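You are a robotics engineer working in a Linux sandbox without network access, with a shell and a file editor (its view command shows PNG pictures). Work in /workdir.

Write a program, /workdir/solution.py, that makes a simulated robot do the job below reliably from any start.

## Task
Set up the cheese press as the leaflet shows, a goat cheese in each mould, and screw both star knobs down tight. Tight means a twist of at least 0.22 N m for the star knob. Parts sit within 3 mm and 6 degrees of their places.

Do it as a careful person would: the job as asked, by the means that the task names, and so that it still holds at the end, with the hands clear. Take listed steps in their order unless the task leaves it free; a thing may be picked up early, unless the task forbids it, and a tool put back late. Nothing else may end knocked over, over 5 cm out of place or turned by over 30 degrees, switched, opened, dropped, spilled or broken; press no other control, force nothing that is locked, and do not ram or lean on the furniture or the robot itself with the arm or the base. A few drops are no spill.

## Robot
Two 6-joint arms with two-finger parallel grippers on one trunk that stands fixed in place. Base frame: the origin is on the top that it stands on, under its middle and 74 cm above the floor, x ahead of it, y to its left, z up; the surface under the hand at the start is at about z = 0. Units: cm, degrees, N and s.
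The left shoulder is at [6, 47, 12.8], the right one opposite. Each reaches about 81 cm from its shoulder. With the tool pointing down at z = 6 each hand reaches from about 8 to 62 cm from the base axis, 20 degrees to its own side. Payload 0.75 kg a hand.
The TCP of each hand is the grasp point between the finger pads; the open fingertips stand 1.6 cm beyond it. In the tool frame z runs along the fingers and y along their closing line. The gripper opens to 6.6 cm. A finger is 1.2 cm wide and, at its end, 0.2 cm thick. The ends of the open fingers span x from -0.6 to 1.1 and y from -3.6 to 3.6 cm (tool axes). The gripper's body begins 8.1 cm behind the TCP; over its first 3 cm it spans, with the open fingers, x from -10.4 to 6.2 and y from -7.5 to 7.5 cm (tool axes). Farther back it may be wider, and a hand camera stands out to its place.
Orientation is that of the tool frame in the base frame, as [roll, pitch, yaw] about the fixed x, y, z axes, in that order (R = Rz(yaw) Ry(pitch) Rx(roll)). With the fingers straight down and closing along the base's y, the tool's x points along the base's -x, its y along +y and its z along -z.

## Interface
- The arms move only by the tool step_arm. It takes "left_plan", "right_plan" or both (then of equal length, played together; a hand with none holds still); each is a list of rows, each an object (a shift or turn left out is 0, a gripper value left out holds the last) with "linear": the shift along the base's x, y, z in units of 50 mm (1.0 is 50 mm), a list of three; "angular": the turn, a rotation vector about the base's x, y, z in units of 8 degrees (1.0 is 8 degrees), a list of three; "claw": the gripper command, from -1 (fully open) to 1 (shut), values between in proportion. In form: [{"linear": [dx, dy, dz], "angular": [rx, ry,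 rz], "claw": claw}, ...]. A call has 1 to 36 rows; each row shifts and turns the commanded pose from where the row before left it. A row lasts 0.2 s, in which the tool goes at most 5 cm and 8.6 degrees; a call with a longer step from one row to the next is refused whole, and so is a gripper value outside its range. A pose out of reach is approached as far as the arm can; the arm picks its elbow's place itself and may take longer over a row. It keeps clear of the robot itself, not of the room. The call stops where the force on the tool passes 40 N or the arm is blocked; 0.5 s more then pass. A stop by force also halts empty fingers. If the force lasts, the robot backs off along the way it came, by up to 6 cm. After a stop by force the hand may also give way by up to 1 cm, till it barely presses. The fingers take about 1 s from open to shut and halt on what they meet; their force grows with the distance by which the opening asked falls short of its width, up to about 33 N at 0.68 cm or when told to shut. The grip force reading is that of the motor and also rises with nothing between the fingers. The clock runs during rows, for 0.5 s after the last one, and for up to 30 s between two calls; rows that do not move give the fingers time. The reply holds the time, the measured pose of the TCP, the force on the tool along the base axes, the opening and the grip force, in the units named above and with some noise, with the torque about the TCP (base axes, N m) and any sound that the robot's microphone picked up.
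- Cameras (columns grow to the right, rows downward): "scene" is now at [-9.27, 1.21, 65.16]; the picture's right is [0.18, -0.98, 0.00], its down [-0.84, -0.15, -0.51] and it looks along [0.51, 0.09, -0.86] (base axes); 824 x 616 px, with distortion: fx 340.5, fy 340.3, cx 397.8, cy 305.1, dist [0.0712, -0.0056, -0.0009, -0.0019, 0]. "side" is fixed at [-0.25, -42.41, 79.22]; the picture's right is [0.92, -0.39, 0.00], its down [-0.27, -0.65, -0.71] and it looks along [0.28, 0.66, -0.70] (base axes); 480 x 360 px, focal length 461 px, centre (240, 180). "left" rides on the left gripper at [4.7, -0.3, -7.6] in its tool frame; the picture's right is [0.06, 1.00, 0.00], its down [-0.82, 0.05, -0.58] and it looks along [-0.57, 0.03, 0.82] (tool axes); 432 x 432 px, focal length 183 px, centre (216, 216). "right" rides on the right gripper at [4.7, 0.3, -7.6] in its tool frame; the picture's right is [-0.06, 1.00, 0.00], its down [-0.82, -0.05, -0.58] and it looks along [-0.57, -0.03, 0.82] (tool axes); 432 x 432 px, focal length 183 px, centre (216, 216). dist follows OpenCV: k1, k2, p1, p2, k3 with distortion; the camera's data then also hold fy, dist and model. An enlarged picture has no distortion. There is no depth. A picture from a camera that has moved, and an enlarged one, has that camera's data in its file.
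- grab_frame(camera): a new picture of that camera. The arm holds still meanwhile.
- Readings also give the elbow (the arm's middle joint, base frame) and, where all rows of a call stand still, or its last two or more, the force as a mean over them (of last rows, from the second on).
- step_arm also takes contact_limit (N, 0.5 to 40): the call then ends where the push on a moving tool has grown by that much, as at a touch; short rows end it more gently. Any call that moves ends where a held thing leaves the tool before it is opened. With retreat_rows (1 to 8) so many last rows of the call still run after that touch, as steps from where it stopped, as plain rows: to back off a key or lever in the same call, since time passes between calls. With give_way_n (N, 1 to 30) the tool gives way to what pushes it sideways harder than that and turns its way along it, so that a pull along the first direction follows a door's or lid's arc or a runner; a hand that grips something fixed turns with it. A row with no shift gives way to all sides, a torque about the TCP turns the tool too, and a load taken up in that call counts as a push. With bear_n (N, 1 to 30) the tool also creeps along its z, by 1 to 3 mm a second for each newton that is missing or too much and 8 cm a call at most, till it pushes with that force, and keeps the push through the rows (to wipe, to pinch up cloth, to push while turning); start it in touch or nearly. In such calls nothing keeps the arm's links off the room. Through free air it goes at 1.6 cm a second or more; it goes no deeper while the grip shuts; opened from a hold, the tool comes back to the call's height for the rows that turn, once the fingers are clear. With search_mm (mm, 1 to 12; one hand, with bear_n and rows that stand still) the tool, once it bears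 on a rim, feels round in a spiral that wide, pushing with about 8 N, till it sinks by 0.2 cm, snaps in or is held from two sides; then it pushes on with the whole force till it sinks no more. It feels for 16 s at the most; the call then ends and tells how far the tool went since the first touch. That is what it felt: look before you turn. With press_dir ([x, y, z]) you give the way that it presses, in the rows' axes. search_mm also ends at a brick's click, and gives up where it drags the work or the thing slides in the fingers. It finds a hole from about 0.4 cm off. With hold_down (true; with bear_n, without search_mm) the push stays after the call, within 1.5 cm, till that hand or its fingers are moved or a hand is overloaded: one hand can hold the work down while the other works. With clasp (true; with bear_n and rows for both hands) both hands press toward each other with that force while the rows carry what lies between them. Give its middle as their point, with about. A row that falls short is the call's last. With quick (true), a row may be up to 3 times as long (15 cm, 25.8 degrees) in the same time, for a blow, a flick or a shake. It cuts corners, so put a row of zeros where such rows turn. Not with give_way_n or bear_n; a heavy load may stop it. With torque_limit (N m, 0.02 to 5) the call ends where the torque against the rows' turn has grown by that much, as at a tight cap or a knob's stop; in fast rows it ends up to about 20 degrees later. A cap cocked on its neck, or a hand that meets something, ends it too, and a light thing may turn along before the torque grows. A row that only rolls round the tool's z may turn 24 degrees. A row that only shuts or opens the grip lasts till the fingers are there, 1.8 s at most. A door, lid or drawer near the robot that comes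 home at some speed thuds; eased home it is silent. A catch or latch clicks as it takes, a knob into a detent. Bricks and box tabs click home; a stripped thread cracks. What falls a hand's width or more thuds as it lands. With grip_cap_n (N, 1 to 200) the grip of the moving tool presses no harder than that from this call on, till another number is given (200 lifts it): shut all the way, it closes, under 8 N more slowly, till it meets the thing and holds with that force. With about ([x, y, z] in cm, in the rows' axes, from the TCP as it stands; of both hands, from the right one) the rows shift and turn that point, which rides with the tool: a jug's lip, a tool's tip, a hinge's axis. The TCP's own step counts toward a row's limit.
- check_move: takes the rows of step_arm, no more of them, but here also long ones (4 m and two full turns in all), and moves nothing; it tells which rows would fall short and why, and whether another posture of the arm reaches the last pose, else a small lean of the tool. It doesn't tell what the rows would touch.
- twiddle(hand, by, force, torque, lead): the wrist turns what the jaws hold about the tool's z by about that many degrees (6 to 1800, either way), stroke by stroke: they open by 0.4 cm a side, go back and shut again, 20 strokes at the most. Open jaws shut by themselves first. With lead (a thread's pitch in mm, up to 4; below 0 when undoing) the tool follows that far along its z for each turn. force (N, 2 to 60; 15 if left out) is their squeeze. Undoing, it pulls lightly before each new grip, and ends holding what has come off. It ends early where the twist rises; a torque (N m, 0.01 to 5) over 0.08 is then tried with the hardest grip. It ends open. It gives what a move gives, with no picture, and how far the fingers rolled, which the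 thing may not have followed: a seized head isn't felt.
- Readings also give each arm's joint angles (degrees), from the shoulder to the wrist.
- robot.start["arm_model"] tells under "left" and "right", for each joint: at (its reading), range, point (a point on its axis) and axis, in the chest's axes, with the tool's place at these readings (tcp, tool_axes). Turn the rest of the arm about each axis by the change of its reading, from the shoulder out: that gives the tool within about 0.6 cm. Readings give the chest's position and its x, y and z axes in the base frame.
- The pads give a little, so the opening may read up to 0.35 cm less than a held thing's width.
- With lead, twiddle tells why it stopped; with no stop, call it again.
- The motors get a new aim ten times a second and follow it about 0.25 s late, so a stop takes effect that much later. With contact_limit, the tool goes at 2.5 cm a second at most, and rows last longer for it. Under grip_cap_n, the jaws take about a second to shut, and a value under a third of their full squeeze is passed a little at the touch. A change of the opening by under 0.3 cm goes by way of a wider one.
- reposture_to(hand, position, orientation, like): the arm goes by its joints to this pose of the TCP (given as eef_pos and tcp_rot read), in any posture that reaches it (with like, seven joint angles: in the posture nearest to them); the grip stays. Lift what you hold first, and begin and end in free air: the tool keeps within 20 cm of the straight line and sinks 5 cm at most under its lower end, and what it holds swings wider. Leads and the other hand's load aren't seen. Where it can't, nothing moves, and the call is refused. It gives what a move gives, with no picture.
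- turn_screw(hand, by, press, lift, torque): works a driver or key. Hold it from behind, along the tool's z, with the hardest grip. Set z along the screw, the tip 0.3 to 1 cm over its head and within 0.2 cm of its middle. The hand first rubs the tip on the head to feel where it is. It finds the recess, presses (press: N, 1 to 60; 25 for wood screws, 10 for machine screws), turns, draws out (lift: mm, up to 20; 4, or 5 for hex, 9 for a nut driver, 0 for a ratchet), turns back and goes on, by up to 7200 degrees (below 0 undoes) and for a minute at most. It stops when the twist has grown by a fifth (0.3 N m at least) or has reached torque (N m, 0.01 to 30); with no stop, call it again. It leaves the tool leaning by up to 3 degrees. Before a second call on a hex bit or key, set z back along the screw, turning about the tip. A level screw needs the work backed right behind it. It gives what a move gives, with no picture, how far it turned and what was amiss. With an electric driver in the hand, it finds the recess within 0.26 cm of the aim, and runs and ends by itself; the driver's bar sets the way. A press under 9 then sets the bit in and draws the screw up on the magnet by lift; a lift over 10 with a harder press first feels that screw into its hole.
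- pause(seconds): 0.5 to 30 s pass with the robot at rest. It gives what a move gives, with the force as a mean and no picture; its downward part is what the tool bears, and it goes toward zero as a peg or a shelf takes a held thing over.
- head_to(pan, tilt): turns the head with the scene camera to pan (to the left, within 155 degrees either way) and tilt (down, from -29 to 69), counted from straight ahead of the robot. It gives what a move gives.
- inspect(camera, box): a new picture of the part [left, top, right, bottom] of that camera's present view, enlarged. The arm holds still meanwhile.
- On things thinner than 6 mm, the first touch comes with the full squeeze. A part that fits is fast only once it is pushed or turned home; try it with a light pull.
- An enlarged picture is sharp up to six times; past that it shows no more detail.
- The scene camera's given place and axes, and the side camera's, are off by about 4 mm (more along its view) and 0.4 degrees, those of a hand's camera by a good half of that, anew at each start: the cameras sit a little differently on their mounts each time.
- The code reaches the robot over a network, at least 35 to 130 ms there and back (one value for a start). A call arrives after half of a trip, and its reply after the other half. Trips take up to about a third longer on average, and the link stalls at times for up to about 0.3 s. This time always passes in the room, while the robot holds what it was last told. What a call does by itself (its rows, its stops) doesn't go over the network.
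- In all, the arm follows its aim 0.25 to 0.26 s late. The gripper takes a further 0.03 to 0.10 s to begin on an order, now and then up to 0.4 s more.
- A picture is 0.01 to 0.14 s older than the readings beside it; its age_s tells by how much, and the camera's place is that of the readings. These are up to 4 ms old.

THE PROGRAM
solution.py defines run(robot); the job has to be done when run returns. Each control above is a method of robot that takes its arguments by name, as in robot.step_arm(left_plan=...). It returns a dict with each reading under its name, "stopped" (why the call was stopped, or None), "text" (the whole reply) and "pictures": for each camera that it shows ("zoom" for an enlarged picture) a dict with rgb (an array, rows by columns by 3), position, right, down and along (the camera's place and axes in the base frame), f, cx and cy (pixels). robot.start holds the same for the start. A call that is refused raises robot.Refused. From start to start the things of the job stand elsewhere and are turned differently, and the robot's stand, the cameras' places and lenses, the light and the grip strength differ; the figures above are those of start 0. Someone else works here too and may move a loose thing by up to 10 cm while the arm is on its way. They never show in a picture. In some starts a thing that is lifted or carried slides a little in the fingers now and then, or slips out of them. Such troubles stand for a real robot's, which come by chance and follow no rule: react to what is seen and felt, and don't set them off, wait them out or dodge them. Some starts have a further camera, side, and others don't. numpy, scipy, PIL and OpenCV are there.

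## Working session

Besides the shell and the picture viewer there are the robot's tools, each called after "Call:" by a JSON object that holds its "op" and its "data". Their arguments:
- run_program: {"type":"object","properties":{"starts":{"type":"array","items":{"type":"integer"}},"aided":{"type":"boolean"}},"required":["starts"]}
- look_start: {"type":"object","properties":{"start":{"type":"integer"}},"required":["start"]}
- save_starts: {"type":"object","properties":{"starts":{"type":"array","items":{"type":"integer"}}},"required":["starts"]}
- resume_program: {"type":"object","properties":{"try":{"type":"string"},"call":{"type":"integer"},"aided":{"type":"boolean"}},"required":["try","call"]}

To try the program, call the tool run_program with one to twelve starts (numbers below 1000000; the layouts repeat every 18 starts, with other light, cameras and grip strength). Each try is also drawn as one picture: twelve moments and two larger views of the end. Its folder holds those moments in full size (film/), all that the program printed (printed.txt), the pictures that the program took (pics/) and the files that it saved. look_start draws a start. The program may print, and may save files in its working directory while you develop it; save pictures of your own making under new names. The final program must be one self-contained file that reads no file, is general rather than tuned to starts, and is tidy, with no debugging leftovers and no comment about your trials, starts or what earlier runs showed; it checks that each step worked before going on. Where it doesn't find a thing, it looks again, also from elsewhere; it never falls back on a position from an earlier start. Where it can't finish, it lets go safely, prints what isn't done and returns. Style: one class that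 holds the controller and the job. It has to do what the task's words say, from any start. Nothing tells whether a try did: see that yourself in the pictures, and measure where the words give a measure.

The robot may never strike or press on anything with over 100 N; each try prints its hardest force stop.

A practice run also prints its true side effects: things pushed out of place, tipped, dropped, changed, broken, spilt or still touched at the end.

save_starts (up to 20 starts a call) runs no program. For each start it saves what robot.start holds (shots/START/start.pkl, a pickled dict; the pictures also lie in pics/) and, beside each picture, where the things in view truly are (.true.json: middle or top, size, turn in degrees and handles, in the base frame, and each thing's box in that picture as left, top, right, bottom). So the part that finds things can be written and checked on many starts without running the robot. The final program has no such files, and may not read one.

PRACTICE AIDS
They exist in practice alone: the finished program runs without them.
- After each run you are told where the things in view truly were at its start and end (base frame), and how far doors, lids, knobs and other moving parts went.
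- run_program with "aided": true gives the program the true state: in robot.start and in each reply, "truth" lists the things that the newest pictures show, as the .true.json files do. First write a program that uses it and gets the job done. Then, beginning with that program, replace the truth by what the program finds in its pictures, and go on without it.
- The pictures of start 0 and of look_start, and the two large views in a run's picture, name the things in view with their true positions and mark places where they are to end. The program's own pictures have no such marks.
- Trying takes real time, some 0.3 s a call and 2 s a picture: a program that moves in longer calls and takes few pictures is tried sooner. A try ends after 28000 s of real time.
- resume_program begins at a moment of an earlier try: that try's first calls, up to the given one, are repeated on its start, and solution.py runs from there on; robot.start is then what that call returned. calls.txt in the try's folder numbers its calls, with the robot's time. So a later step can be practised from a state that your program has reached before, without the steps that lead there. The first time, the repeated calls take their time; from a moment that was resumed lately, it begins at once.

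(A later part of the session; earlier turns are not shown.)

View /workdir/pics/a.png

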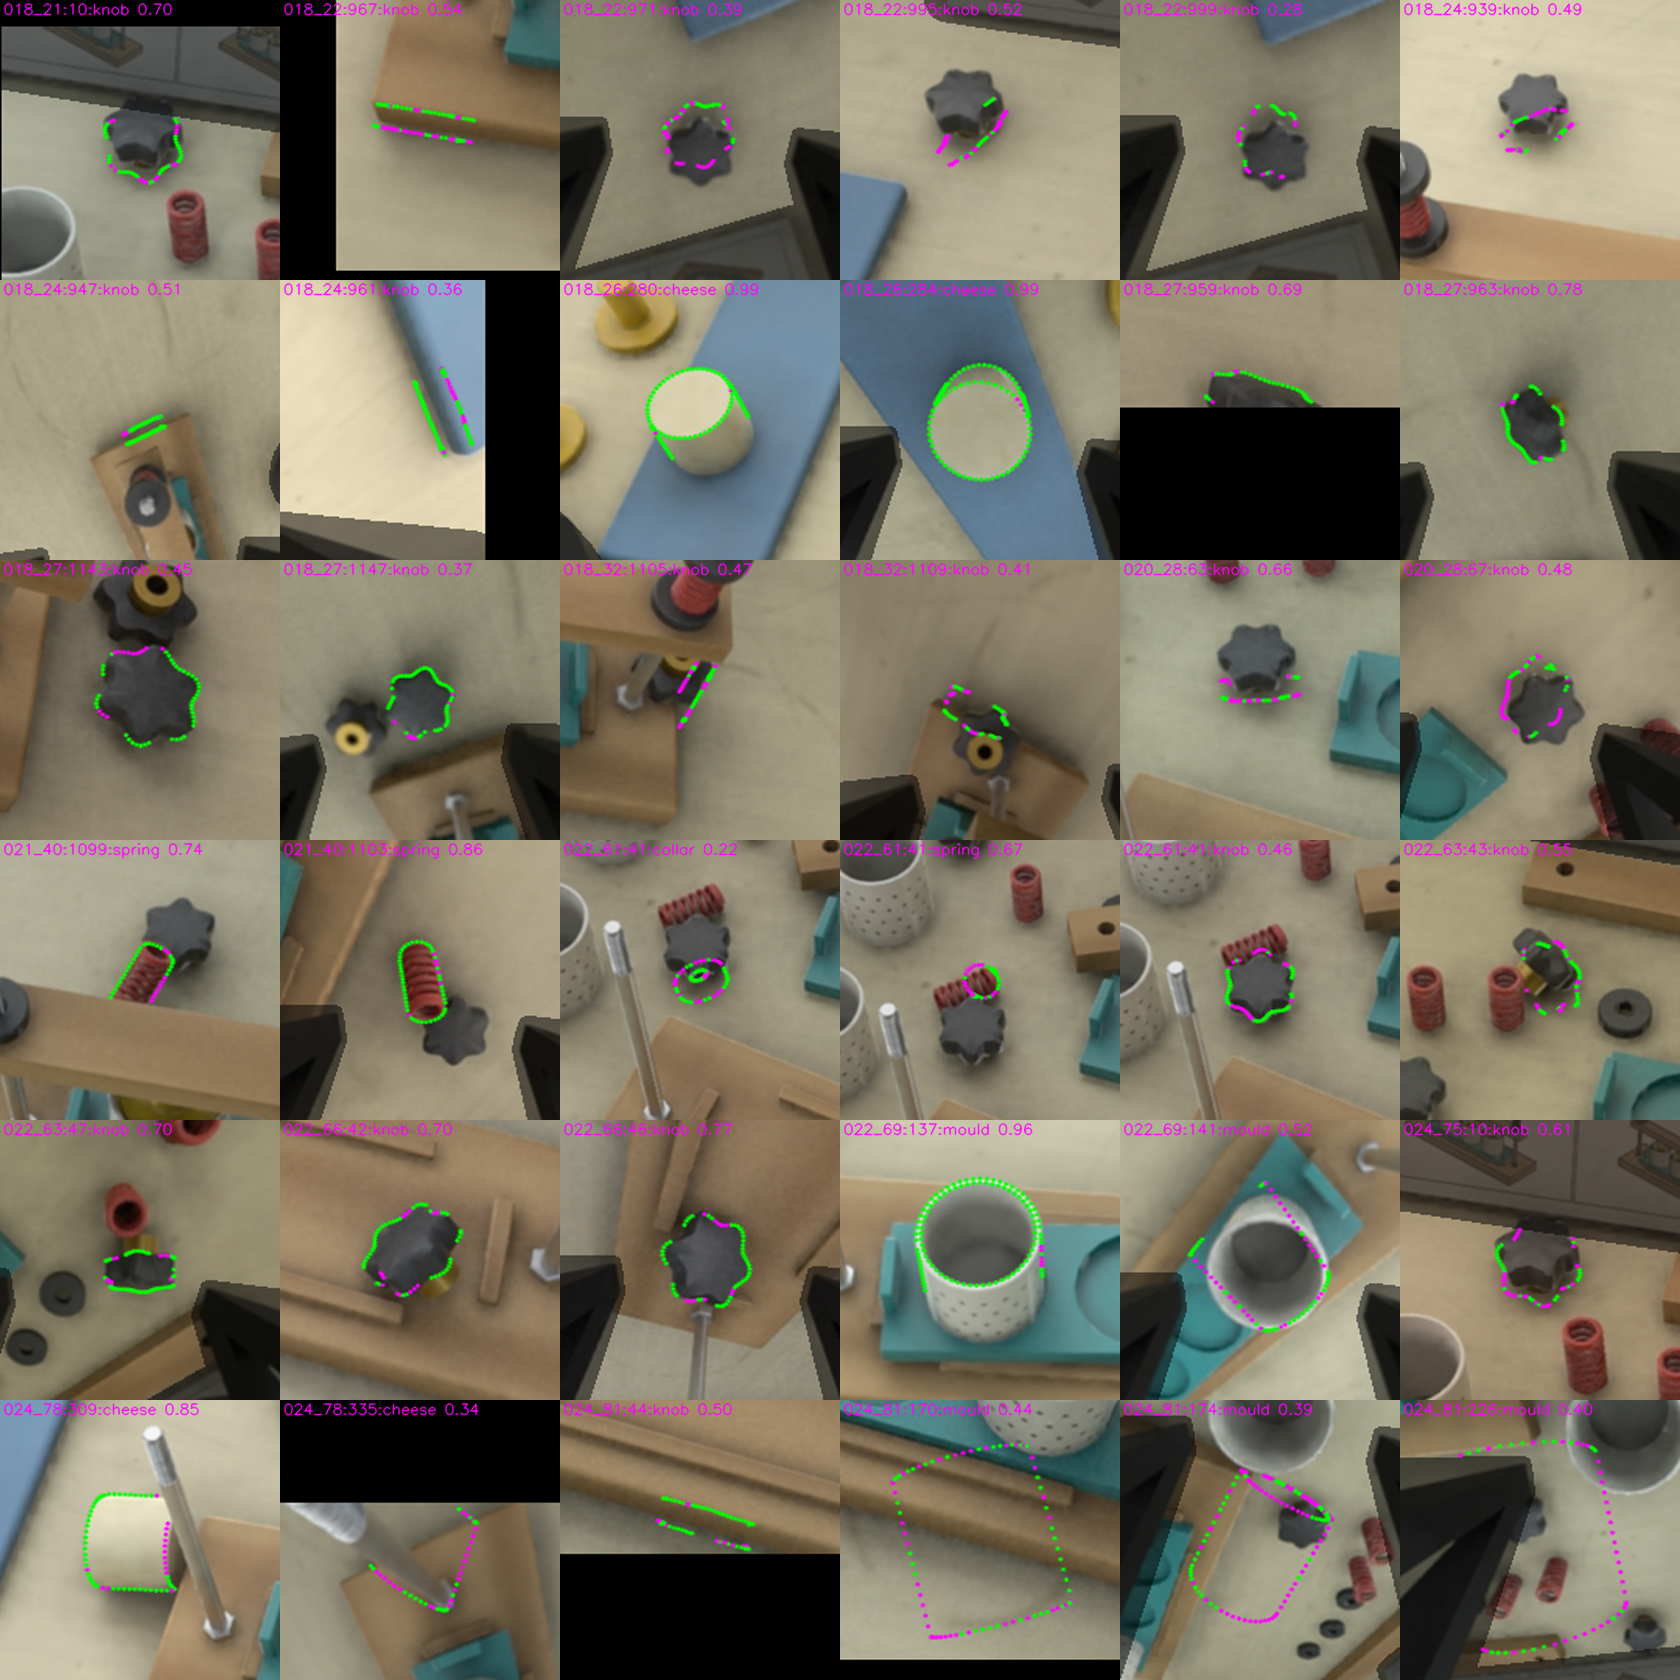

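```bash
cd /workdir && wc -l src/*.py && cat src/a2_find.py
```

```text
   288 src/a2_find.py
   438 src/a_vision.py
   256 src/b_arm.py
  1017 src/c_job.py
   140 src/z_dev.py
  2139 total


# ---------------------------------------------------------------- finding parts anywhere on the table

CELL = 0.25
TABLE = np.stack(np.meshgrid(np.arange(-8, 64, CELL), np.arange(-38, 62, CELL), [0], indexing='ij'), -1)[:, :, 0]
# Colours against the table's, in log units: brightness, red over green, yellow over blue.
HUE_AXES = np.float32([(1 / 6, 1 / 6, 1 / 6), (1, -1, 0), (0.5, 0.5, -1)])
HUES = {'table': (0, 0, 0), 'wood': (-0.12, 0.16, 0.24), 'teal': (-0.15, -0.5, -0.43), 'grey': (-0.33, -0.07, -0.15),
        'cream': (0.18, -0.05, 0.05), 'yellow': (-0.1, 0.11, 0.55), 'red': (-0.33, 0.54, 0.16),
        'blue': (-0.18, -0.29, -0.49)}
# For each kind, in the order of search: its colour, and the height at which that fills its footprint.
LOOKS = {'base': ('wood', BASE_TOP), 'plate': ('teal', 1), 'bar': ('wood', 1.2), 'board': ('blue', 1),
         'mould': ('grey', 5.6), 'cheese': ('cream', 3.8), 'follower': ('yellow', 0.75), 'spring': ('red', 1.8),
         'knob': ('grey', 1.9), 'collar': ('grey', 0.5)}
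# The colours that a pale part may also show, with the light on its side.
PALE = {'mould': ('cream', 'table'), 'cheese': ('table',)}
# The tilts in which a lost part of each kind is looked for.
TILTS = {'mould': (0, 22, 45, 68, 90, 115, 180), 'cheese': (0, 22, 45, 68, 90), 'follower': (0, 25, 50, 85, 113, 150),
         'spring': (0, 35, 65, 90), 'collar': (0, 25, 55, 90), 'knob': (0, 25, 50, 90, 150, 180)}


def beside(part, points):
    """For each solid of a part and each point, the level distance between them, and the solids' tops."""
    gaps, tops = [], []
    for s in SHAPES[part.kind]:
        if not s.solid:
            continue
        corners = put(part.T, rims(s))
        tops.append(corners[:, 2].max())
        if s.r and abs(part.T[2, 2]) > 0.999:
            gaps.append(np.linalg.norm(points[..., :2] - corners[:, :2].mean(0), axis=-1) - s.r)
            continue
        x, y = part.T[:2, 2 if s.r else 0]
        axes = np.array([(x, -y), (y, x)]) / np.hypot(x, y)
        Q, corners = points[..., :2] @ axes, corners[:, :2] @ axes
        gaps.append(np.linalg.norm(Q - np.clip(Q, corners.min(0), corners.max(0)), axis=-1))
    return np.array(gaps), np.array(tops)


def part_points(kind):
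    return np.vstack([rims(s)[::1 if s.half else 3] * (k, k, 1) for s in SHAPES[kind] if s.solid for k in (0.5, 1)])


def lowest(part):
    return put(part.T, part_points(part.kind))[:, 2].min()


def clashes(part, others):
    """Whether a part would lie inside the table or another part; a smaller one may lie in a mould."""
    def inside(a, b):
        s, place = SHAPES[b.kind][0], put(inv(b.T), middle_of(a))
        return s.z0 < place[2] < s.z1 and ((np.abs(place[:2]) < s.half).all() if s.half else norm(place[:2]) < s.r)
    solid = [p for p in others if p.kind != 'mould' or part.kind == 'mould']
    return lowest(part) < -1 or any(inside(part, p) or inside(p, part) for p in solid)


def overlaps(a, b):
    """Whether two parts would fill the same space."""
    for p, q in ((a, b), (b, a)):
        points = put(p.T, rims(SHAPES[p.kind][0]) * (0.8, 0.8, 1))
        gaps, tops = beside(q, points)
        if ((gaps < 0.01) & (tops[:, None] > points[:, 2].min() + 0.3)).any() and lowest(q) < points[:, 2].max() - 0.3:
            return True
    return False


def stand(part, others):
    """Sets a part on the board where it is over it, else on the table."""
    raised = any(o.kind == 'board' and beside(o, part.T[:3, 3])[0][0] < 0.01 for o in others)
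    part.T[2, 3] = raised * height('board')


def silhouette(view, clouds, grow=0):
    """The pixels that lie between the points of any of these clouds."""
    inside = np.zeros_like(view.free)
    for points in clouds:
        points = points[(points - view.T[:3, 3]) @ view.T[:3, 2] > 1]
        if len(points):
            hull = cv2.convexHull(np.clip(project(view, points), -9000, 9000).astype(np.int32))
            cv2.fillConvexPoly(inside, hull, 1)
            cv2.polylines(inside, [hull], True, 1, 1 + 2 * int(grow))
    return inside > 0


def clouds_of(parts):
    return [put(p.T, rims(s)) for p in parts for s in SHAPES[p.kind] if s.solid]


def cover(view, clouds):
    """Marks what lies between the points of each cloud as hidden."""
    view.free[silhouette(view, clouds, 1 + view.f / 160)] = 0


def read_colours(view, known):
    """Notes how likely each pixel of a view is to show each colour; the bare table is the measure."""
    hues = cv2.resize(view.log, None, fx=0.5, fy=0.5, interpolation=cv2.INTER_AREA) @ HUE_AXES.T
    pixels = project(view, TABLE[::3, ::3])
    shown = in_view(view, pixels, 0) & (sample(np.float32(silhouette(view, clouds_of(known), 3)), pixels) == 0)
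    if shown.sum() > 100:
        hues -= np.median(sample(hues, pixels / 2)[shown], 0)
        seen = sample(hues, pixels / 2)[shown]
        bare = (np.abs(seen) < (0.2, 0.05, 0.06)).all(1)
        a, b, c = np.linalg.lstsq(np.c_[pixels[shown] / 2, np.ones(len(seen))][bare], seen[bare, 0], rcond=None)[0]
        v, u = np.indices(hues.shape[:2])
        hues[..., 0] -= a * u + b * v + c
    votes = {name: 1 / (((hues - np.float32(hue)) ** 2).sum(2) + 0.002) ** 2 for name, hue in HUES.items()}
    total = sum(votes.values())
    view.colours = {name: vote / total for name, vote in votes.items()}


def colour_map(view, *names):
    return cv2.resize(sum(view.colours[name] for name in names), view.free.shape[::-1])


def stencil(kind, yaw):
    """Weights that sum a map over the kind's footprint, less a band around it."""
    solid = SHAPES[kind][0]
    n = int(np.abs(solid.rim).max() * 1.1 / CELL) + 6
    grid = np.stack(np.meshgrid(*[np.arange(-n, n + 1) * CELL] * 2, indexing='ij'), -1) @ pose(turn=(0, 0, yaw))[:2, :2]
    outside = (np.abs(grid) - solid.half).max(2) if solid.half else np.linalg.norm(grid, axis=2) - solid.r
    inner, band = outside < -0.1, (outside > 0.3) & (outside < 1.1)
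    return np.float32(inner / inner.sum() - 0.7 * band / band.sum())


def candidates(views, maps, kind, foot):
    """The likeliest places for upright parts of this kind, with how well the views' maps fit there."""
    share, count = np.zeros((2,) + TABLE.shape[:2], np.float32)
    for view, likeness in zip(views, maps):
        pixels = project(view, TABLE + (0, 0, foot + LOOKS[kind][1]))
        shown = in_view(view, pixels, 0)
        share += shown * sample(likeness, pixels)
        count += shown
    share /= np.maximum(count, 1)
    yaws = np.arange(0, 180, 4) if SHAPES[kind][0].half else [0]
    sums = np.stack([cv2.filter2D(share, -1, stencil(kind, yaw), borderType=cv2.BORDER_CONSTANT) for yaw in yaws])
    best = sums.max(0)
    for _ in range(3 if len(yaws) > 1 else 14):
        cell = np.unravel_index(best.argmax(), best.shape)
        if best[cell] < 0.12:
            return
        yield new_part(kind, pose(TABLE[cell] + (0, 0, foot), (0, 0, yaws[sums[:, cell[0], cell[1]].argmax()]))), best[cell]
        best[np.linalg.norm(TABLE - TABLE[cell], axis=2) < 2.5] = 0


def find_parts(views, wanted, known, least=0.6):
    """Up to the wanted number of each kind that stand on the table or the board, apart from the known parts."""
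    found = []
    for view in views:
        read_colours(view, known)
    for kind in filter(wanted.get, LOOKS):
        around, tried = known + found, []
        maps = [colour_map(view, LOOKS[kind][0]) for view in views]
        feet = (height('board'), 0) if kind == 'cheese' else (0,)
        for part, colour in (pair for foot in feet for pair in candidates(views, maps, kind, foot)):
            sure = [p for merit, p in tried if merit > 0.78]
            if len(sure) >= wanted[kind]:
                break
            if any(overlaps(part, other) for other in around + sure):
                continue
            for _ in feet:
                stand(part, around)
                match = settle_on(views, part, around + [part], 0.9, 4)
            if match > 0.4 and not any(overlaps(part, other) for other in around + sure):
                fit(views, [(part, on_table(kind, 0.3))], around + [part], reaches=(4, 2.5))
                tried.append((0.6 * part.score + 0.25 * match + 0.15 * colour, part))
        for merit, part in sorted(tried, key=lambda pair: -pair[0]):
            room = sum(p.kind == kind for p in found) < wanted[kind] and not any(overlaps(part, p) for p in found)
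            if room and merit > least - 0.15 * (kind == 'board'):
                found.append(part)
    return found


def find_leaflet(views):
    """The sheet that leans behind the parts."""
    sheet = new_part('sheet', pose((53, 14, 0), (0, -62, 0)))
    sheet.T = search(views, [sheet], [], (8, 12, 0, 0, 0, 3), sheet.T[:3, 3], 6000, 5)[0] @ sheet.T
    fit(views, [(sheet, spread((0.5, 0.5, 0), (0, 2, 1)))], reaches=(7, 5, 3))
    return sheet


def odd_colour(view, kind, known):
    """How likely each pixel is to show the kind's colour where no known part of that colour is."""
    colour = LOOKS[kind][0]
    return colour_map(view, colour) * ~silhouette(view, clouds_of(p for p in known if LOOKS[p.kind][0] == colour), 3)


def clues(view, kind, known):
    """The pixels around which the view has the kind's colour, or edges, that the known parts don't account for."""
    edges = np.hypot(*(cv2.Sobel(view.log, -1, *way) / 8 for way in ((1, 0), (0, 1)))).max(2)
    alike = [p for p in known if LOOKS[p.kind][0] in (LOOKS[kind][0], *PALE.get(kind, ()))]
    colour = odd_colour(view, kind, known)
    if kind in PALE:
        colour += colour_map(view, *PALE[kind]) * silhouette(view, clouds_of(known)) * ~silhouette(view, clouds_of(alike), 3)
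    edges = 3 * np.clip(edges / 0.02 - 0.5, 0, 1) * ~silhouette(view, clouds_of(known), 4)
    size = SHAPES[kind][0].r * view.f / (1.15 * view.T[2, 3])
    shown, pixels = view.free * silhouette(view, [TABLE[::8, ::8].reshape(-1, 3)]), []
    for clue in (colour, colour + edges):
        clue = cv2.GaussianBlur(np.float32(clue * shown), (0, 0), 0.7 * size)
        for _ in range(3):
            for u, v in pixels:
                cv2.circle(clue, (int(u), int(v)), int(1.3 * size), 0, -1)
            if clue.max() > 0.15:
                pixels.append(np.array(np.unravel_index(clue.argmax(), clue.shape)[::-1]))
    return pixels


def feet_at(view, pixel, kind, known):
    """The heights of the surfaces on which a part that is seen at this pixel may lie."""
    levels = np.arange(0, 13, 0.4)
    places = np.array([on_level(view, pixel, z + height(kind) / 2) for z in levels])
    under = [np.where(gaps < 1, tops[:, None], 0) for gaps, tops in (beside(p, places) for p in known)]
    under = np.vstack([0 * levels] + under)
    near = np.abs(under - levels) < 0.3
    feet = []
    for z in np.unique(under[near]):
        if not feet or z > feet[-1] + 1.5:
            feet.append(z)
    return feet


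def guesses(view, kind, known):
    """Poses in which a lost part may lie, each with the reach of a search around it."""
    if kind in LONG:
        colour = odd_colour(view, kind, known)
        lies = [pose(turn=tilt) for tilt in itertools.product((-20, 0, 20), (-14, -7, 0, 7, 14), [0])]
        lies += [pose((0, 0.8 * side, 1.2), (90 * side, 0, 0)) for side in (-1, 1) if kind == 'bar']
        for foot in (0.5, 2.8, 5.6, 11):
            for (part, _), lie in itertools.product(candidates([view], [colour], kind, foot), lies):
                yield part.T @ lie, (1.5, 1.5, 0, 0, 0, 4)
        return
    for pixel in clues(view, kind, known):
        for foot, tilt in itertools.product(feet_at(view, pixel, kind, known), TILTS[kind]):
            for way in np.linspace(0, 360, int(15 * np.sin(np.radians(tilt))) + 1, endpoint=False):
                part = new_part(kind, pose(turn=(0, 0, way)) @ pose(turn=(0, tilt, 0)))
                middle = middle_of(part)
                yield shifted(part.T, on_level(view, pixel, foot + middle[2] - lowest(part)) - middle), (1.6, 1.6, 0, 0, 0, 0)


def without_edges(view, known):
    """A copy of the view in which the edges of the known parts are hidden."""
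    view = Record(**vars(view))
    lines, view.free = [outline(view, part, known) for part in known], view.free.copy()
    for line in lines:
        for (u, v), depth in zip(line.uv, (line.P - view.T[:3, 3]) @ view.T[:3, 2]):
            cv2.circle(view.free, (round(u), round(v)), round(0.25 * view.f / depth), 0, -1)
    return view


def presence(view, colour, part, around, least):
    """How far a view can bear out a part: at least this share of its outline should show, and its face in its colour."""
    eye, middle = view.T[:3, 3], middle_of(part)
    shown = outline(view, part, around + [part]).weight.sum() / edges_of(part, eye)[:, 10].sum()
    points = middle + 0.85 * (put(part.T, part_points(part.kind)) - middle)
    points = points[in_view(view, project(view, points), 0)]
    for other in around:
        points = points[~hides(other, points, eye, 0)]
    return min(shown / least, 1) * min(1.6 * sample(colour, project(view, points)[None]).mean(), 1) if len(points) else 0.0


def find_stray(views, kind, known, seats=(), hints=(), ghosts=()):
    """The best sighting of a part that may lie anywhere and in any way, also in these seats or as hinted, and its merit.

    Ghosts are the places of earlier sightings that were not borne out.
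    """
    best = None, 0
    for whole in views:
        read_colours(whole, known)
        view, tried = without_edges(whole, known), []
        colour, odd = colour_map(view, LOOKS[kind][0], *PALE.get(kind, ())), odd_colour(view, kind, known)
        poses = [(T, (0.3, 0.3, 0, 0, 0, 0), least) for given, least in ((seats, 0.15), (hints, 0.6)) for T in given]
        for T, reach, least in poses + [(*guess, 0.6) for guess in guesses(whole, kind, known)]:
            part = new_part(kind, T, 'stray')
            around = [p for p in known if beside(p, T[:3, 3])[0].min() < 14]
            if kind in LONG or not clashes(part, around):
                motion, match = search([view], [part], around + [part], reach, middle_of(part), 250)
                part.T = motion @ T
                least /= 1 + (kind in LONG)
                tried.append((match * presence(view, colour, part, around, least), part, around, least))
        for _, part, around, least in sorted(tried, key=lambda trial: -trial[0])[:16]:
            fit_freely([view], part, around + [part], 0.4)
            clouds, size = clouds_of([part]), view.f / norm(middle_of(part) - view.T[:3, 3])
            band = silhouette(view, clouds, 0.7 * size) & ~silhouette(view, clouds, 0.15 * size) & (view.free > 0)
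            merit = part.score * presence(view, colour, part, around, least) - odd[band].sum() / max(band.sum(), 1)
            merit -= 0.1 * sum(norm(ghost - middle_of(part)) < 2.5 for ghost in ghosts)
            if merit > best[1] and not clashes(part, around):
                best = part, merit
    return best
```

```bash
cd /workdir && sed -n 1,420p src/c_job.py
```

```text
# ---------------------------------------------------------------- the job

WANTED = dict(base=1, plate=1, bar=1, board=1, mould=3, cheese=3, follower=3, spring=2, knob=2, collar=4)
PARK = {'left': (30, 49, 28), 'right': (32, -40, 28)}
OVERVIEWS = {'left': [(28, 26, 25), (24, 36, 24), (34, 22, 24)], 'right': [(27, -10, 25), (22, -16, 25), (32, -16, 24)]}
HEAD_POSES = [(12, 56), (2, 61), (22, 51)]
MIDDLE_AIMS = [(30, 31, 3), (30, -3, 3)]
OUTER_AIMS = [(8, 20, 0), (8, -16, 0), (32, -30, 0), (50, 45, 0), (50, -15, 0)]
SEARCH_PLACES = [(32, -6, 4), (32, 12, 4), (22, 26, 4), (11, 10, 4), (14, -14, 4), (42, 28, 4), (30, 42, 4), (40, -18, 4)]
# Offsets along and across the press, and turns, with which a part is offered to its slot.
OFFERS = [(0, 0, 0), (0, 0, 0), (0, 0.12, 0), (0, -0.12, 0), (0.12, 0, 0), (-0.12, 0, 0), (0, 0, 0.4), (0, 0, -0.4),
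          (0.15, 0.15, 0), (-0.15, -0.15, 0), (0.15, -0.15, 0), (-0.15, 0.15, 0)]
# Where a knob touches its rod, as a distance and a direction from the rod's middle: first on the rim, then ring by ring.
PROBES = [(0.45, 90), (0, 0), *((0.18, a) for a in (180, 120, 240, 0, 60, 300)), (0, 0), *((0.34, a) for a in range(0, 360, 33))]
SWEEP, PITCH, TIGHT = 165, 0.125, 0.32
PATIENCE = 14


class Mishap(Exception):
    """A step didn't go as planned."""


def new_slot(kind, on, T, mouth=0.0, drop=0.1):
    """A place for a part, on another one or on the table. It is entered at the height mouth, and let go at drop."""
    return Record(kind=kind, on=on, T=T, mouth=mouth, drop=drop, part=None, turns=0.0, stops=0)


def new_slots():
    """The leaflet's steps in their order."""
    base = new_slot('base', None, pose())
    plate = new_slot('plate', base, pose((0, 0, 2.4)), 0.6)
    moulds = [new_slot('mould', plate, pose((k * POCKET_X, 0, 0.42)), 0.68) for k in (1, 0, -1)]
    slots = [base, plate] + moulds
    slots += [new_slot('cheese', mould, pose((0, 0, 0.4)), 5.2) for mould in moulds]
    slots += [new_slot('follower', mould, pose((0, 0, 4.2)), 1.4, 0.2) for mould in moulds]
    z = 11.0
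    for kind, thickness in (('bar', 1.6), ('collar', 0.8), ('spring', 3.6), ('collar', 0.8)):
        slots += [new_slot(kind, base, pose((k * ROD_X, 0, z)), ROD_TOP - z) for k in ((0,) if kind == 'bar' else (1, -1))]
        z += thickness
    return slots + [new_slot('knob', base, pose((k * ROD_X, 0, ROD_TOP))) for k in (1, -1)]


def seat_of(slot):
    return slot.on.part.T @ slot.T if slot.on else slot.T


def over_seat(slot, turn, z, offer=(0, 0, 0)):
    """The pose of a part that is turned against its seat and offered to it at a height."""
    return seat_of(slot) @ pose((*offer[:2], z), (0, 0, offer[2])) @ turn


def drop_for(slot, grip):
    """How far over its seat a part is let go: the fingertips stay clear of the seat, and of a mould's rim."""
    return max(slot.drop, 0.2 - fingertips(grip, slot.kind)[:, 2].min() + slot.mouth * (slot.kind == 'cheese'))


def rise_for(part, grip):
    """How far above its grip the hand is when the fingertips are just clear of the part."""
    points = part_points(part.kind)
    return put(part.T, points[np.abs(points[:, 0]) < 5])[:, 2].max() + 0.7 - fingertips(part.T @ grip, part.kind)[:, 2].min()


class CheesePress:
    """Moves the arms, keeps track of the parts and builds the press."""

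    def __init__(self, robot):
        self.robot = robot
        self.arms = [new_arm(name, robot.start['arm_model'][name], robot.start['chest position']) for name in PARK]
        self.slots = new_slots()
        self.parts = []
        self.fixtures = [new_part('turret', pose((*arm.shoulder[:2], 0))) for arm in self.arms] + [new_part('trunk', pose())]
        self.head = self.head_doubt = None
        self.failures = []
        self.note(robot.start)

    # ------------------------------------------------------------ what is where

    def standing(self):
        return [p for p in self.parts if p.state != 'held']

    def obstacles(self, but=()):
        return [p for p in self.standing() + self.fixtures if all(p is not other for other in but)]

    def press_parts(self):
        return [p for p in self.parts if p.state in ('anchor', 'set')]

    def missing(self):
        return {kind: n - sum(p.kind == kind for p in self.parts) for kind, n in WANTED.items()}

    def glimpsed(self, kind):
        """The stray parts of a kind that no hand has looked at closely."""
        return [p for p in self.parts if p.kind == kind and p.state == 'stray' and not p.checked]

    def forget(self, part):
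        self.parts = [p for p in self.parts if p is not part]

    def open_slots(self):
        """The empty slots of the leaflet's present step."""
        for _, step in itertools.groupby(self.slots, lambda slot: slot.kind):
            empty = [slot for slot in step if not slot.part]
            if empty:
                return empty
        return []

    def left_to_do(self):
        return ([f'a {slot.kind} is not in its place' for slot in self.slots if not slot.part]
                + ['a knob is not tight' for slot in self.slots[-2:] if slot.stops < 2])

    # ------------------------------------------------------------ moving

    def note(self, reply):
        """Takes over the readings of a reply."""
        for arm in self.arms:
            tool = pose(reply[arm.name + '_eef_pos'])
            tool[:3, :3] = Rotation.from_euler('xyz', reply[arm.name + '_tcp_rot'], degrees=True).as_matrix()
            rough = np.array(reply[arm.name + '_joint angles'])[JOINTS]
            fine = joints_for(arm, tool, rough, as_read=True)
            arm.q = rough if fine is None else fine
            arm.opening = reply[arm.name + '_opening']
            if arm.held and arm.opening < GRIPS[arm.held.kind][0] - 0.8:
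                self.forget(arm.held)
                arm.held = None
            if arm.held:
                arm.held.T = true_pose(arm) @ inv(arm.grip)
        return reply

    def step(self, arm, rows, **options):
        """Plays rows; tells whether they ran to their end. Only a limit on the torque may stop them."""
        held = arm.held
        stopped = self.note(self.robot.step_arm(**{arm.name + '_plan': rows}, **options))['stopped']
        if stopped:
            arm.lead = play_of(arm, arm.q)[1]
        if held and not arm.held:
            raise Mishap(f'the {held.kind} has slipped out of the fingers')
        if stopped and not ('torque_limit' in options and 'torque' in stopped):
            raise Mishap(f'the {arm.name} arm was stopped: {stopped}')
        return not stopped

    def play(self, arm, path):
        """Leads the arm through these joint readings; the commands allow for the joints' friction and sag.

        It gives by how much the joints stay behind beyond their friction.
        """
        half, sag = play_of(arm, arm.q)
        q, lead = arm.q, arm.lead
        last, rows = chain(arm, q + lead - sag)[0], []
        for target in path:
            half, sag = play_of(arm, target)
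            q, lead = target, np.clip(np.clip(lead, -half, half) + (target - q) * half / 0.04, -half, half)
            aim = chain(arm, q + lead - sag)[0]
            way = gap(last, aim)
            n = int(max(norm(way[:3]) / 3.5, norm(way[3:]) / 8)) + 1
            rows += [{'linear': (way[:3] / 5 / n).tolist(), 'angular': (way[3:] / 8 / n).tolist()}] * n
            last = aim
        q0, lead0 = arm.q, arm.lead  # DBG
        for k in range(0, len(rows), 36):
            self.step(arm, rows[k:k + 36])
        self.record(arm, q0, lead0, q, lead, len(rows), False)  # DBG
        lead = q + lead - arm.q
        arm.lead = np.clip(lead, -half, half)
        return lead - arm.lead

    def line(self, arm, goal):
        """The joint readings along the straight way to a pose, as far as the arm reaches."""
        start, path = true_pose(arm), [arm.q]
        way = gap(start, goal)
        n = int(max(norm(way[:3]) / 1.2, norm(way[3:]) / 6)) + 1
        for k in range(1, n + 1):
            q = joints_for(arm, moved(start, way * k / n), path[-1])
            if q is None:
                break
            path.append(q)
        return path[1:] or path

    def steer(self, arm, goal, within=0.15):
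        """Goes straight to a pose, and corrects till the fingers, or what they hold, are that near their places."""
        points = np.array([(0, y * arm.opening / 2, TIP) for y in (-1, 1)])
        if arm.held:
            points = put(inv(arm.grip), rims(SHAPES[arm.held.kind][0]))
        for k in range(9):
            now = true_pose(arm)
            miss = max(np.linalg.norm((put(goal, points) - put(now, points)) * (1, 1, 0.5), axis=1).max(),
                       0.07 * norm(gap(now, goal)[3:]))
            if miss < within * (1 + 0.15 * k) or k == 8:
                break
            self.play(arm, self.line(arm, goal))
        self.log('    steer', k, 'miss %.2f' % miss)  # DBG
        if miss > within + 0.4:
            raise Mishap(f'the {arm.name} hand does not get to its place')

    def lower(self, arm, goal, pace):
        """Lowers the hand in short steps to a pose, and eases off where something holds it up. It gives the height left."""
        left = true_pose(arm)[2, 3] - goal[2, 3]
        for z in np.linspace(left, 0, int(abs(left) / pace) + 2)[1:]:
            behind = 0
            for _ in range(2):
                behind += self.play(arm, self.line(arm, shifted(goal, (0, 0, z))))
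                left = true_pose(arm)[2, 3] - goal[2, 3]
                self.log('      lower %.2f' % z, gap(shifted(goal, (0, 0, z)), true_pose(arm)), self.robot.last[arm.name + '_contact_force'])  # DBG
                if not 0.15 < left - z < 0.4:
                    break
            if left - z > 0.15:
                arm.lead += behind
                self.play(arm, [arm.q])
                break
        return left

    def rise(self, arm, by):
        self.play(arm, self.line(arm, shifted(true_pose(arm), (0, 0, by))))

    def route(self, arm, start, end):
        """Joint readings that lead from start to end over all that lies between; None if the arm can't rise so far."""
        bulk = hand_points(arm.opening)
        if arm.held:
            bulk = np.vstack([bulk, put(inv(arm.grip), part_points(arm.held.kind))])
        postures = np.linspace(start, end, int((np.abs(end - start) / (3, 3, 3, 6, 6, 7)).max()) + 3)
        tools = [true_pose(arm, q) for q in postures]
        points = np.array([np.vstack([put(T, bulk), forearm(arm, q)]) for T, q in zip(tools, postures)])
        need = np.pad(lifts(points, self.obstacles(), 1.5), 1)
        heights = arch(np.max([need[:-2], need[1:-1], need[2:]], 0))
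        up, down = (np.linspace(0, h, int(h / 1.5) + 2)[1:] if h else [] for h in heights[[0, -1]])
        stops = [(0, h) for h in up] + list(enumerate(heights)) + [(-1, heights[-1] - h) for h in [0, *down]]
        path = []
        for k, h in stops:
            path.append(joints_for(arm, shifted(tools[k], (0, 0, h)), postures[k]) if h else postures[k])
            if path[-1] is None:
                return None
        return path

    def travel(self, arm, goal):
        """Takes the hand through free air to a pose."""
        end = posture_at(arm, goal)
        if end is None:
            raise Mishap(f'the {arm.name} arm is at the end of its reach')
        path = self.route(arm, arm.q, end)
        ends = [(true_pose(arm), arm.q), (goal, end)]
        for far, angle, (T, q) in itertools.product((7, 14), range(0, 360, 45), ends):
            if path:
                break
            via = joints_for(arm, shifted(T, put(pose(turn=(0, 0, angle)), (far, 0, 0))), q)
            legs = via is not None and (self.route(arm, arm.q, via), self.route(arm, via, end))
            path = legs and all(legs) and legs[0] + legs[1]
            self.log('    via', far, angle, bool(path))  # DBG
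        if not path:
            raise Mishap(f'no way is free for the {arm.name} arm')
        self.play(arm, path)

    def park(self, arm):
        if norm(true_pose(arm)[:3, 3] - PARK[arm.name]) > 4:
            self.travel(arm, facing_down(PARK[arm.name], 0))

    def ready(self, arm):
        """Gets the other arm out of this one's way, and has this one learn its errors if it hasn't yet."""
        for other in self.arms:
            if other is not arm:
                self.park(other)
        if not arm.calibrated:
            self.calibrate(arm)

    def set_gape(self, arm, opening):
        arm.shut = False
        self.step(arm, [{'claw': 1 - 2 * min(opening / OPEN, 1)}])

    def grab(self, arm, kind, force):
        """Shuts the fingers; tells whether they have met a thing as wide as this kind."""
        arm.shut = True
        self.step(arm, [{'claw': 1}] + [{}] * 3, grip_cap_n=force)
        self.log('  gripped', kind, arm.opening, self.robot.last[arm.name + '_finger_force'])  # DBG
        return -0.6 < arm.opening - GRIPS[kind][0] < 0.25

    # ------------------------------------------------------------ seeing with the head

    def picture(self, camera, middle, size):
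        box = [round(float(m + side * s / 2)) for side in (-1, 1) for m, s in zip(middle, size)]
        return new_view(self.robot.inspect(camera=camera, box=box)['pictures']['zoom'])

    def head_views(self, aims, zoom=2.9):
        """Enlarged pictures around these places, without what the arms and the leaflet cover."""
        size = np.array(self.head.free.shape[::-1])
        half = size / zoom / 2
        views = [self.picture('scene', np.clip(project(self.head, aim), half, size - half), 2 * half) for aim in aims]
        for view in views:
            view.T = self.head.T
            cover(view, clouds_of(self.fixtures))
            for arm in self.arms:
                mask_arm(view, arm)
        return views

    def find_press(self):
        """Finds the leaflet, the base and the parts, and corrects the pose of the head's camera by them."""
        for arm in self.arms:
            self.park(arm)
        for pan, tilt in HEAD_POSES:
            self.note(self.robot.head_to(pan=pan, tilt=tilt))
            self.head = new_view(self.robot.grab_frame(camera='scene')['pictures']['scene'])
            views = self.head_views(MIDDLE_AIMS)
            sheet = find_leaflet(views)
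            leaflet = new_part('leaflet', upright(sheet.T, sheet.T[:3, 3]))
            for view in views if sheet.score > 0.5 else ():
                cover(view, clouds_of([leaflet]))
            parts = find_parts(views, WANTED, [], 0.45)
            base = next((p for p in parts if p.kind == 'base'), None)
            if base:
                break
        else:
            raise Mishap('the base is not to be seen')
        foot = project(views[0], leaflet.T[:3, 3])
        for reaches in ((7, 5, 4), (3, 2)):
            fit(views, [(p, on_table(p.kind, 0.5)) for p in parts], parts, spread((0, 0, 0.6), (0.4, 0.4, 0)), reaches)
        self.head.T, self.head_doubt = views[0].T, spread(0.3, 0.25)
        leaflet.T[:3, 3] = on_level(views[0], foot, 0)
        if sheet.score <= 0.5:
            leaflet.T[0, 3] = max(put(p.T, part_points(p.kind))[:, 0].max() for p in parts) + 1.3
        base.T = pose(base.T[:3, 3], (0, 0, wrap(yaw_of(base.T) + 90, 180) - 90))
        base.state, self.slots[0].part, self.parts = 'anchor', base, parts
        self.fixtures.append(leaflet)
        self.log('leaflet', leaflet.T[:2, 3], round(sheet.score, 2))  # DBG
        self.track_press(self.press_views(ROD_TOP))
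        self.survey()

    def press_views(self, top):
        """Close views of both ends of the press, up to this height."""
        return self.head_views(put(self.slots[0].part.T, [(k * 0.8 * ROD_X, 0, top / 2 + 1) for k in (-1, 1)]), 5)

    def track_press(self, views):
        """Follows the press, which may slide on the table, and refines the pose of the head's camera by it."""
        base, press = self.slots[0].part, self.press_parts()

        def carry(motion):
            for part in press:
                part.T = motion @ part.T
        before, eye = base.T, self.head.T  # DBG
        motion, match = search(views, press, self.parts, (1.5, 1.5, 0, 0, 0, 6), base.T[:3, 3], 1500, 3)
        if match < 0.3:
            for found in find_parts(views, {'base': 1}, [], 0.45):
                turn = wrap(yaw_of(found.T) - yaw_of(base.T), 180)
                motion = pose(found.T[:3, 3], (0, 0, turn)) @ pose(-base.T[:3, 3])
        carry(motion)
        start = base.T
        doubt = fit(views, [(base, on_table('base', 0.2))], self.parts, self.head_doubt, (6, 4, 3, 2))[0]
        motion, base.T = base.T @ inv(start), start
        self.log('   press', gap(before, motion @ start), gap(eye, views[0].T), round(match, 2), round(base.score, 2))  # DBG
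        if base.score < 0.3:
            raise Mishap('the base is not to be seen')
        carry(motion)
        self.head.T, self.head_doubt = views[0].T, doubt + spread(0.01, 0.01)
        self.draw(views, press)  # DBG

    def survey(self):
        """Takes stock with the head's camera: follows the press and the parts, and looks for those that are gone."""
        for arm in self.arms:
            self.park(arm)
        views = self.head_views(MIDDLE_AIMS)
        self.track_press(views)
        for part in [p for p in self.parts if p.state in ('loose', 'stray')]:
            seen = new_part(part.kind, part.T)
            doubt = on_table(part.kind, 0.3) if part.state == 'loose' else spread(0.1, 1)
            fit(views, [(seen, doubt)], [seen if p is part else p for p in self.parts], reaches=(5, 4, 3, 2))
            if seen.shown > 15 and seen.score < (0.4 if part.kind == 'board' or part.checked else 0.55):
                self.log('   gone', part.kind, part.T[:3, 3], round(seen.score, 2))  # DBG
                self.forget(part)
            elif seen.shown > 15 and part.state == 'loose':
                part.T, part.score = seen.T, seen.score
        self.find_missing(views, GRIPS)
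        self.log('survey', {k: n for k, n in self.missing().items() if n}, ' '.join('%s(%.1f,%.1f):%.2f' % (p.kind[:3] + '?' * (p.state == 'stray'), *p.T[:2, 3], p.score) for p in self.parts if p.state != 'set'))  # DBG
        self.draw(views, self.parts)  # DBG

    def find_missing(self, views, kinds, hints=()):
        """Adds the missing parts of these kinds that the views show, standing or lying in any way."""
        self.parts += find_parts(views, {k: n for k, n in self.missing().items() if k in (*kinds, 'board')}, self.standing(), 0.72)
        for kind in kinds:
            seats = [shifted(seat_of(s), (0, 0, z)) for s in self.open_slots() if s.kind == kind for z in (0, s.mouth)]
            while self.missing()[kind]:
                part, merit = find_stray(views, kind, self.standing(), [*hints, *seats])
                self.log('   stray', kind, round(merit, 2), *([middle_of(part), part.T[:3, 2]] if part else []))  # DBG
                if merit < 0.68:
                    break
                self.parts.append(part)

    def look_from_head(self, arm):
        """Corrects the hand's pose by how the head's camera shows the long part that it holds over the press."""
        part = arm.held
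        views = self.press_views(part.T[2, 3])
        self.track_press(views)
        arm.doubt[14:, 14:] += spread(0.12, 0.25)
        expected = expect(arm, inv(arm.grip))
        part.T = expected.T
        part.T = search(views, [part], self.parts, (0.9, 0.9, 0, 0, 0, 2), part.T[:3, 3], 1500, 2)[0] @ part.T
        off = np.r_[np.zeros(6), gap(expected.T, part.T)]
        doubt = fit(views, [(part, expected.doubt)], self.parts, reaches=(7, 5, 3, 2), off=off)[1]
        self.log('   head', gap(expected.T, part.T), round(part.score, 2), round(part.shown))  # DBG
        self.draw(views, [part])  # DBG
        if part.score > 0.45:
            learn(arm, expected, part.T, doubt)
        part.T = true_pose(arm) @ inv(arm.grip)

    # ------------------------------------------------------------ seeing with a hand

    def hand_views(self, arm, aim=None):
        """The hand camera's whole picture and an enlarged part around the aim, with the tool's frame as their world."""
        views = [self.picture(arm.name, (216, 216), (432, 432))]
        if arm.mount is None:
            arm.mount = inv(chain(arm, arm.q)[0]) @ views[0].T
        views[0].T = arm.mount
        if aim is not None:
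            middle = np.clip(project(views[0], put(inv(true_pose(arm)), aim)), 80, 352)
            views.append(self.picture(arm.name, middle, (160, 160)))
            views[1].T = arm.mount
        return views

    def calibrate(self, arm):
        """Learns from the open fingers where the camera sits, and from the parts below where the hand is."""
        self.set_gape(arm, OPEN)
        for place in OVERVIEWS[arm.name]:
            self.travel(arm, facing_down(place, -40 if arm.name == 'left' else 50))
            view, = self.hand_views(arm)
            fingers, trials = new_part('fingers', pose(turn=(90, 0, 0))), []
            for step in itertools.product((-0.4, 0.4), (-0.3, 0.3), (-0.4, 0.4)):
```

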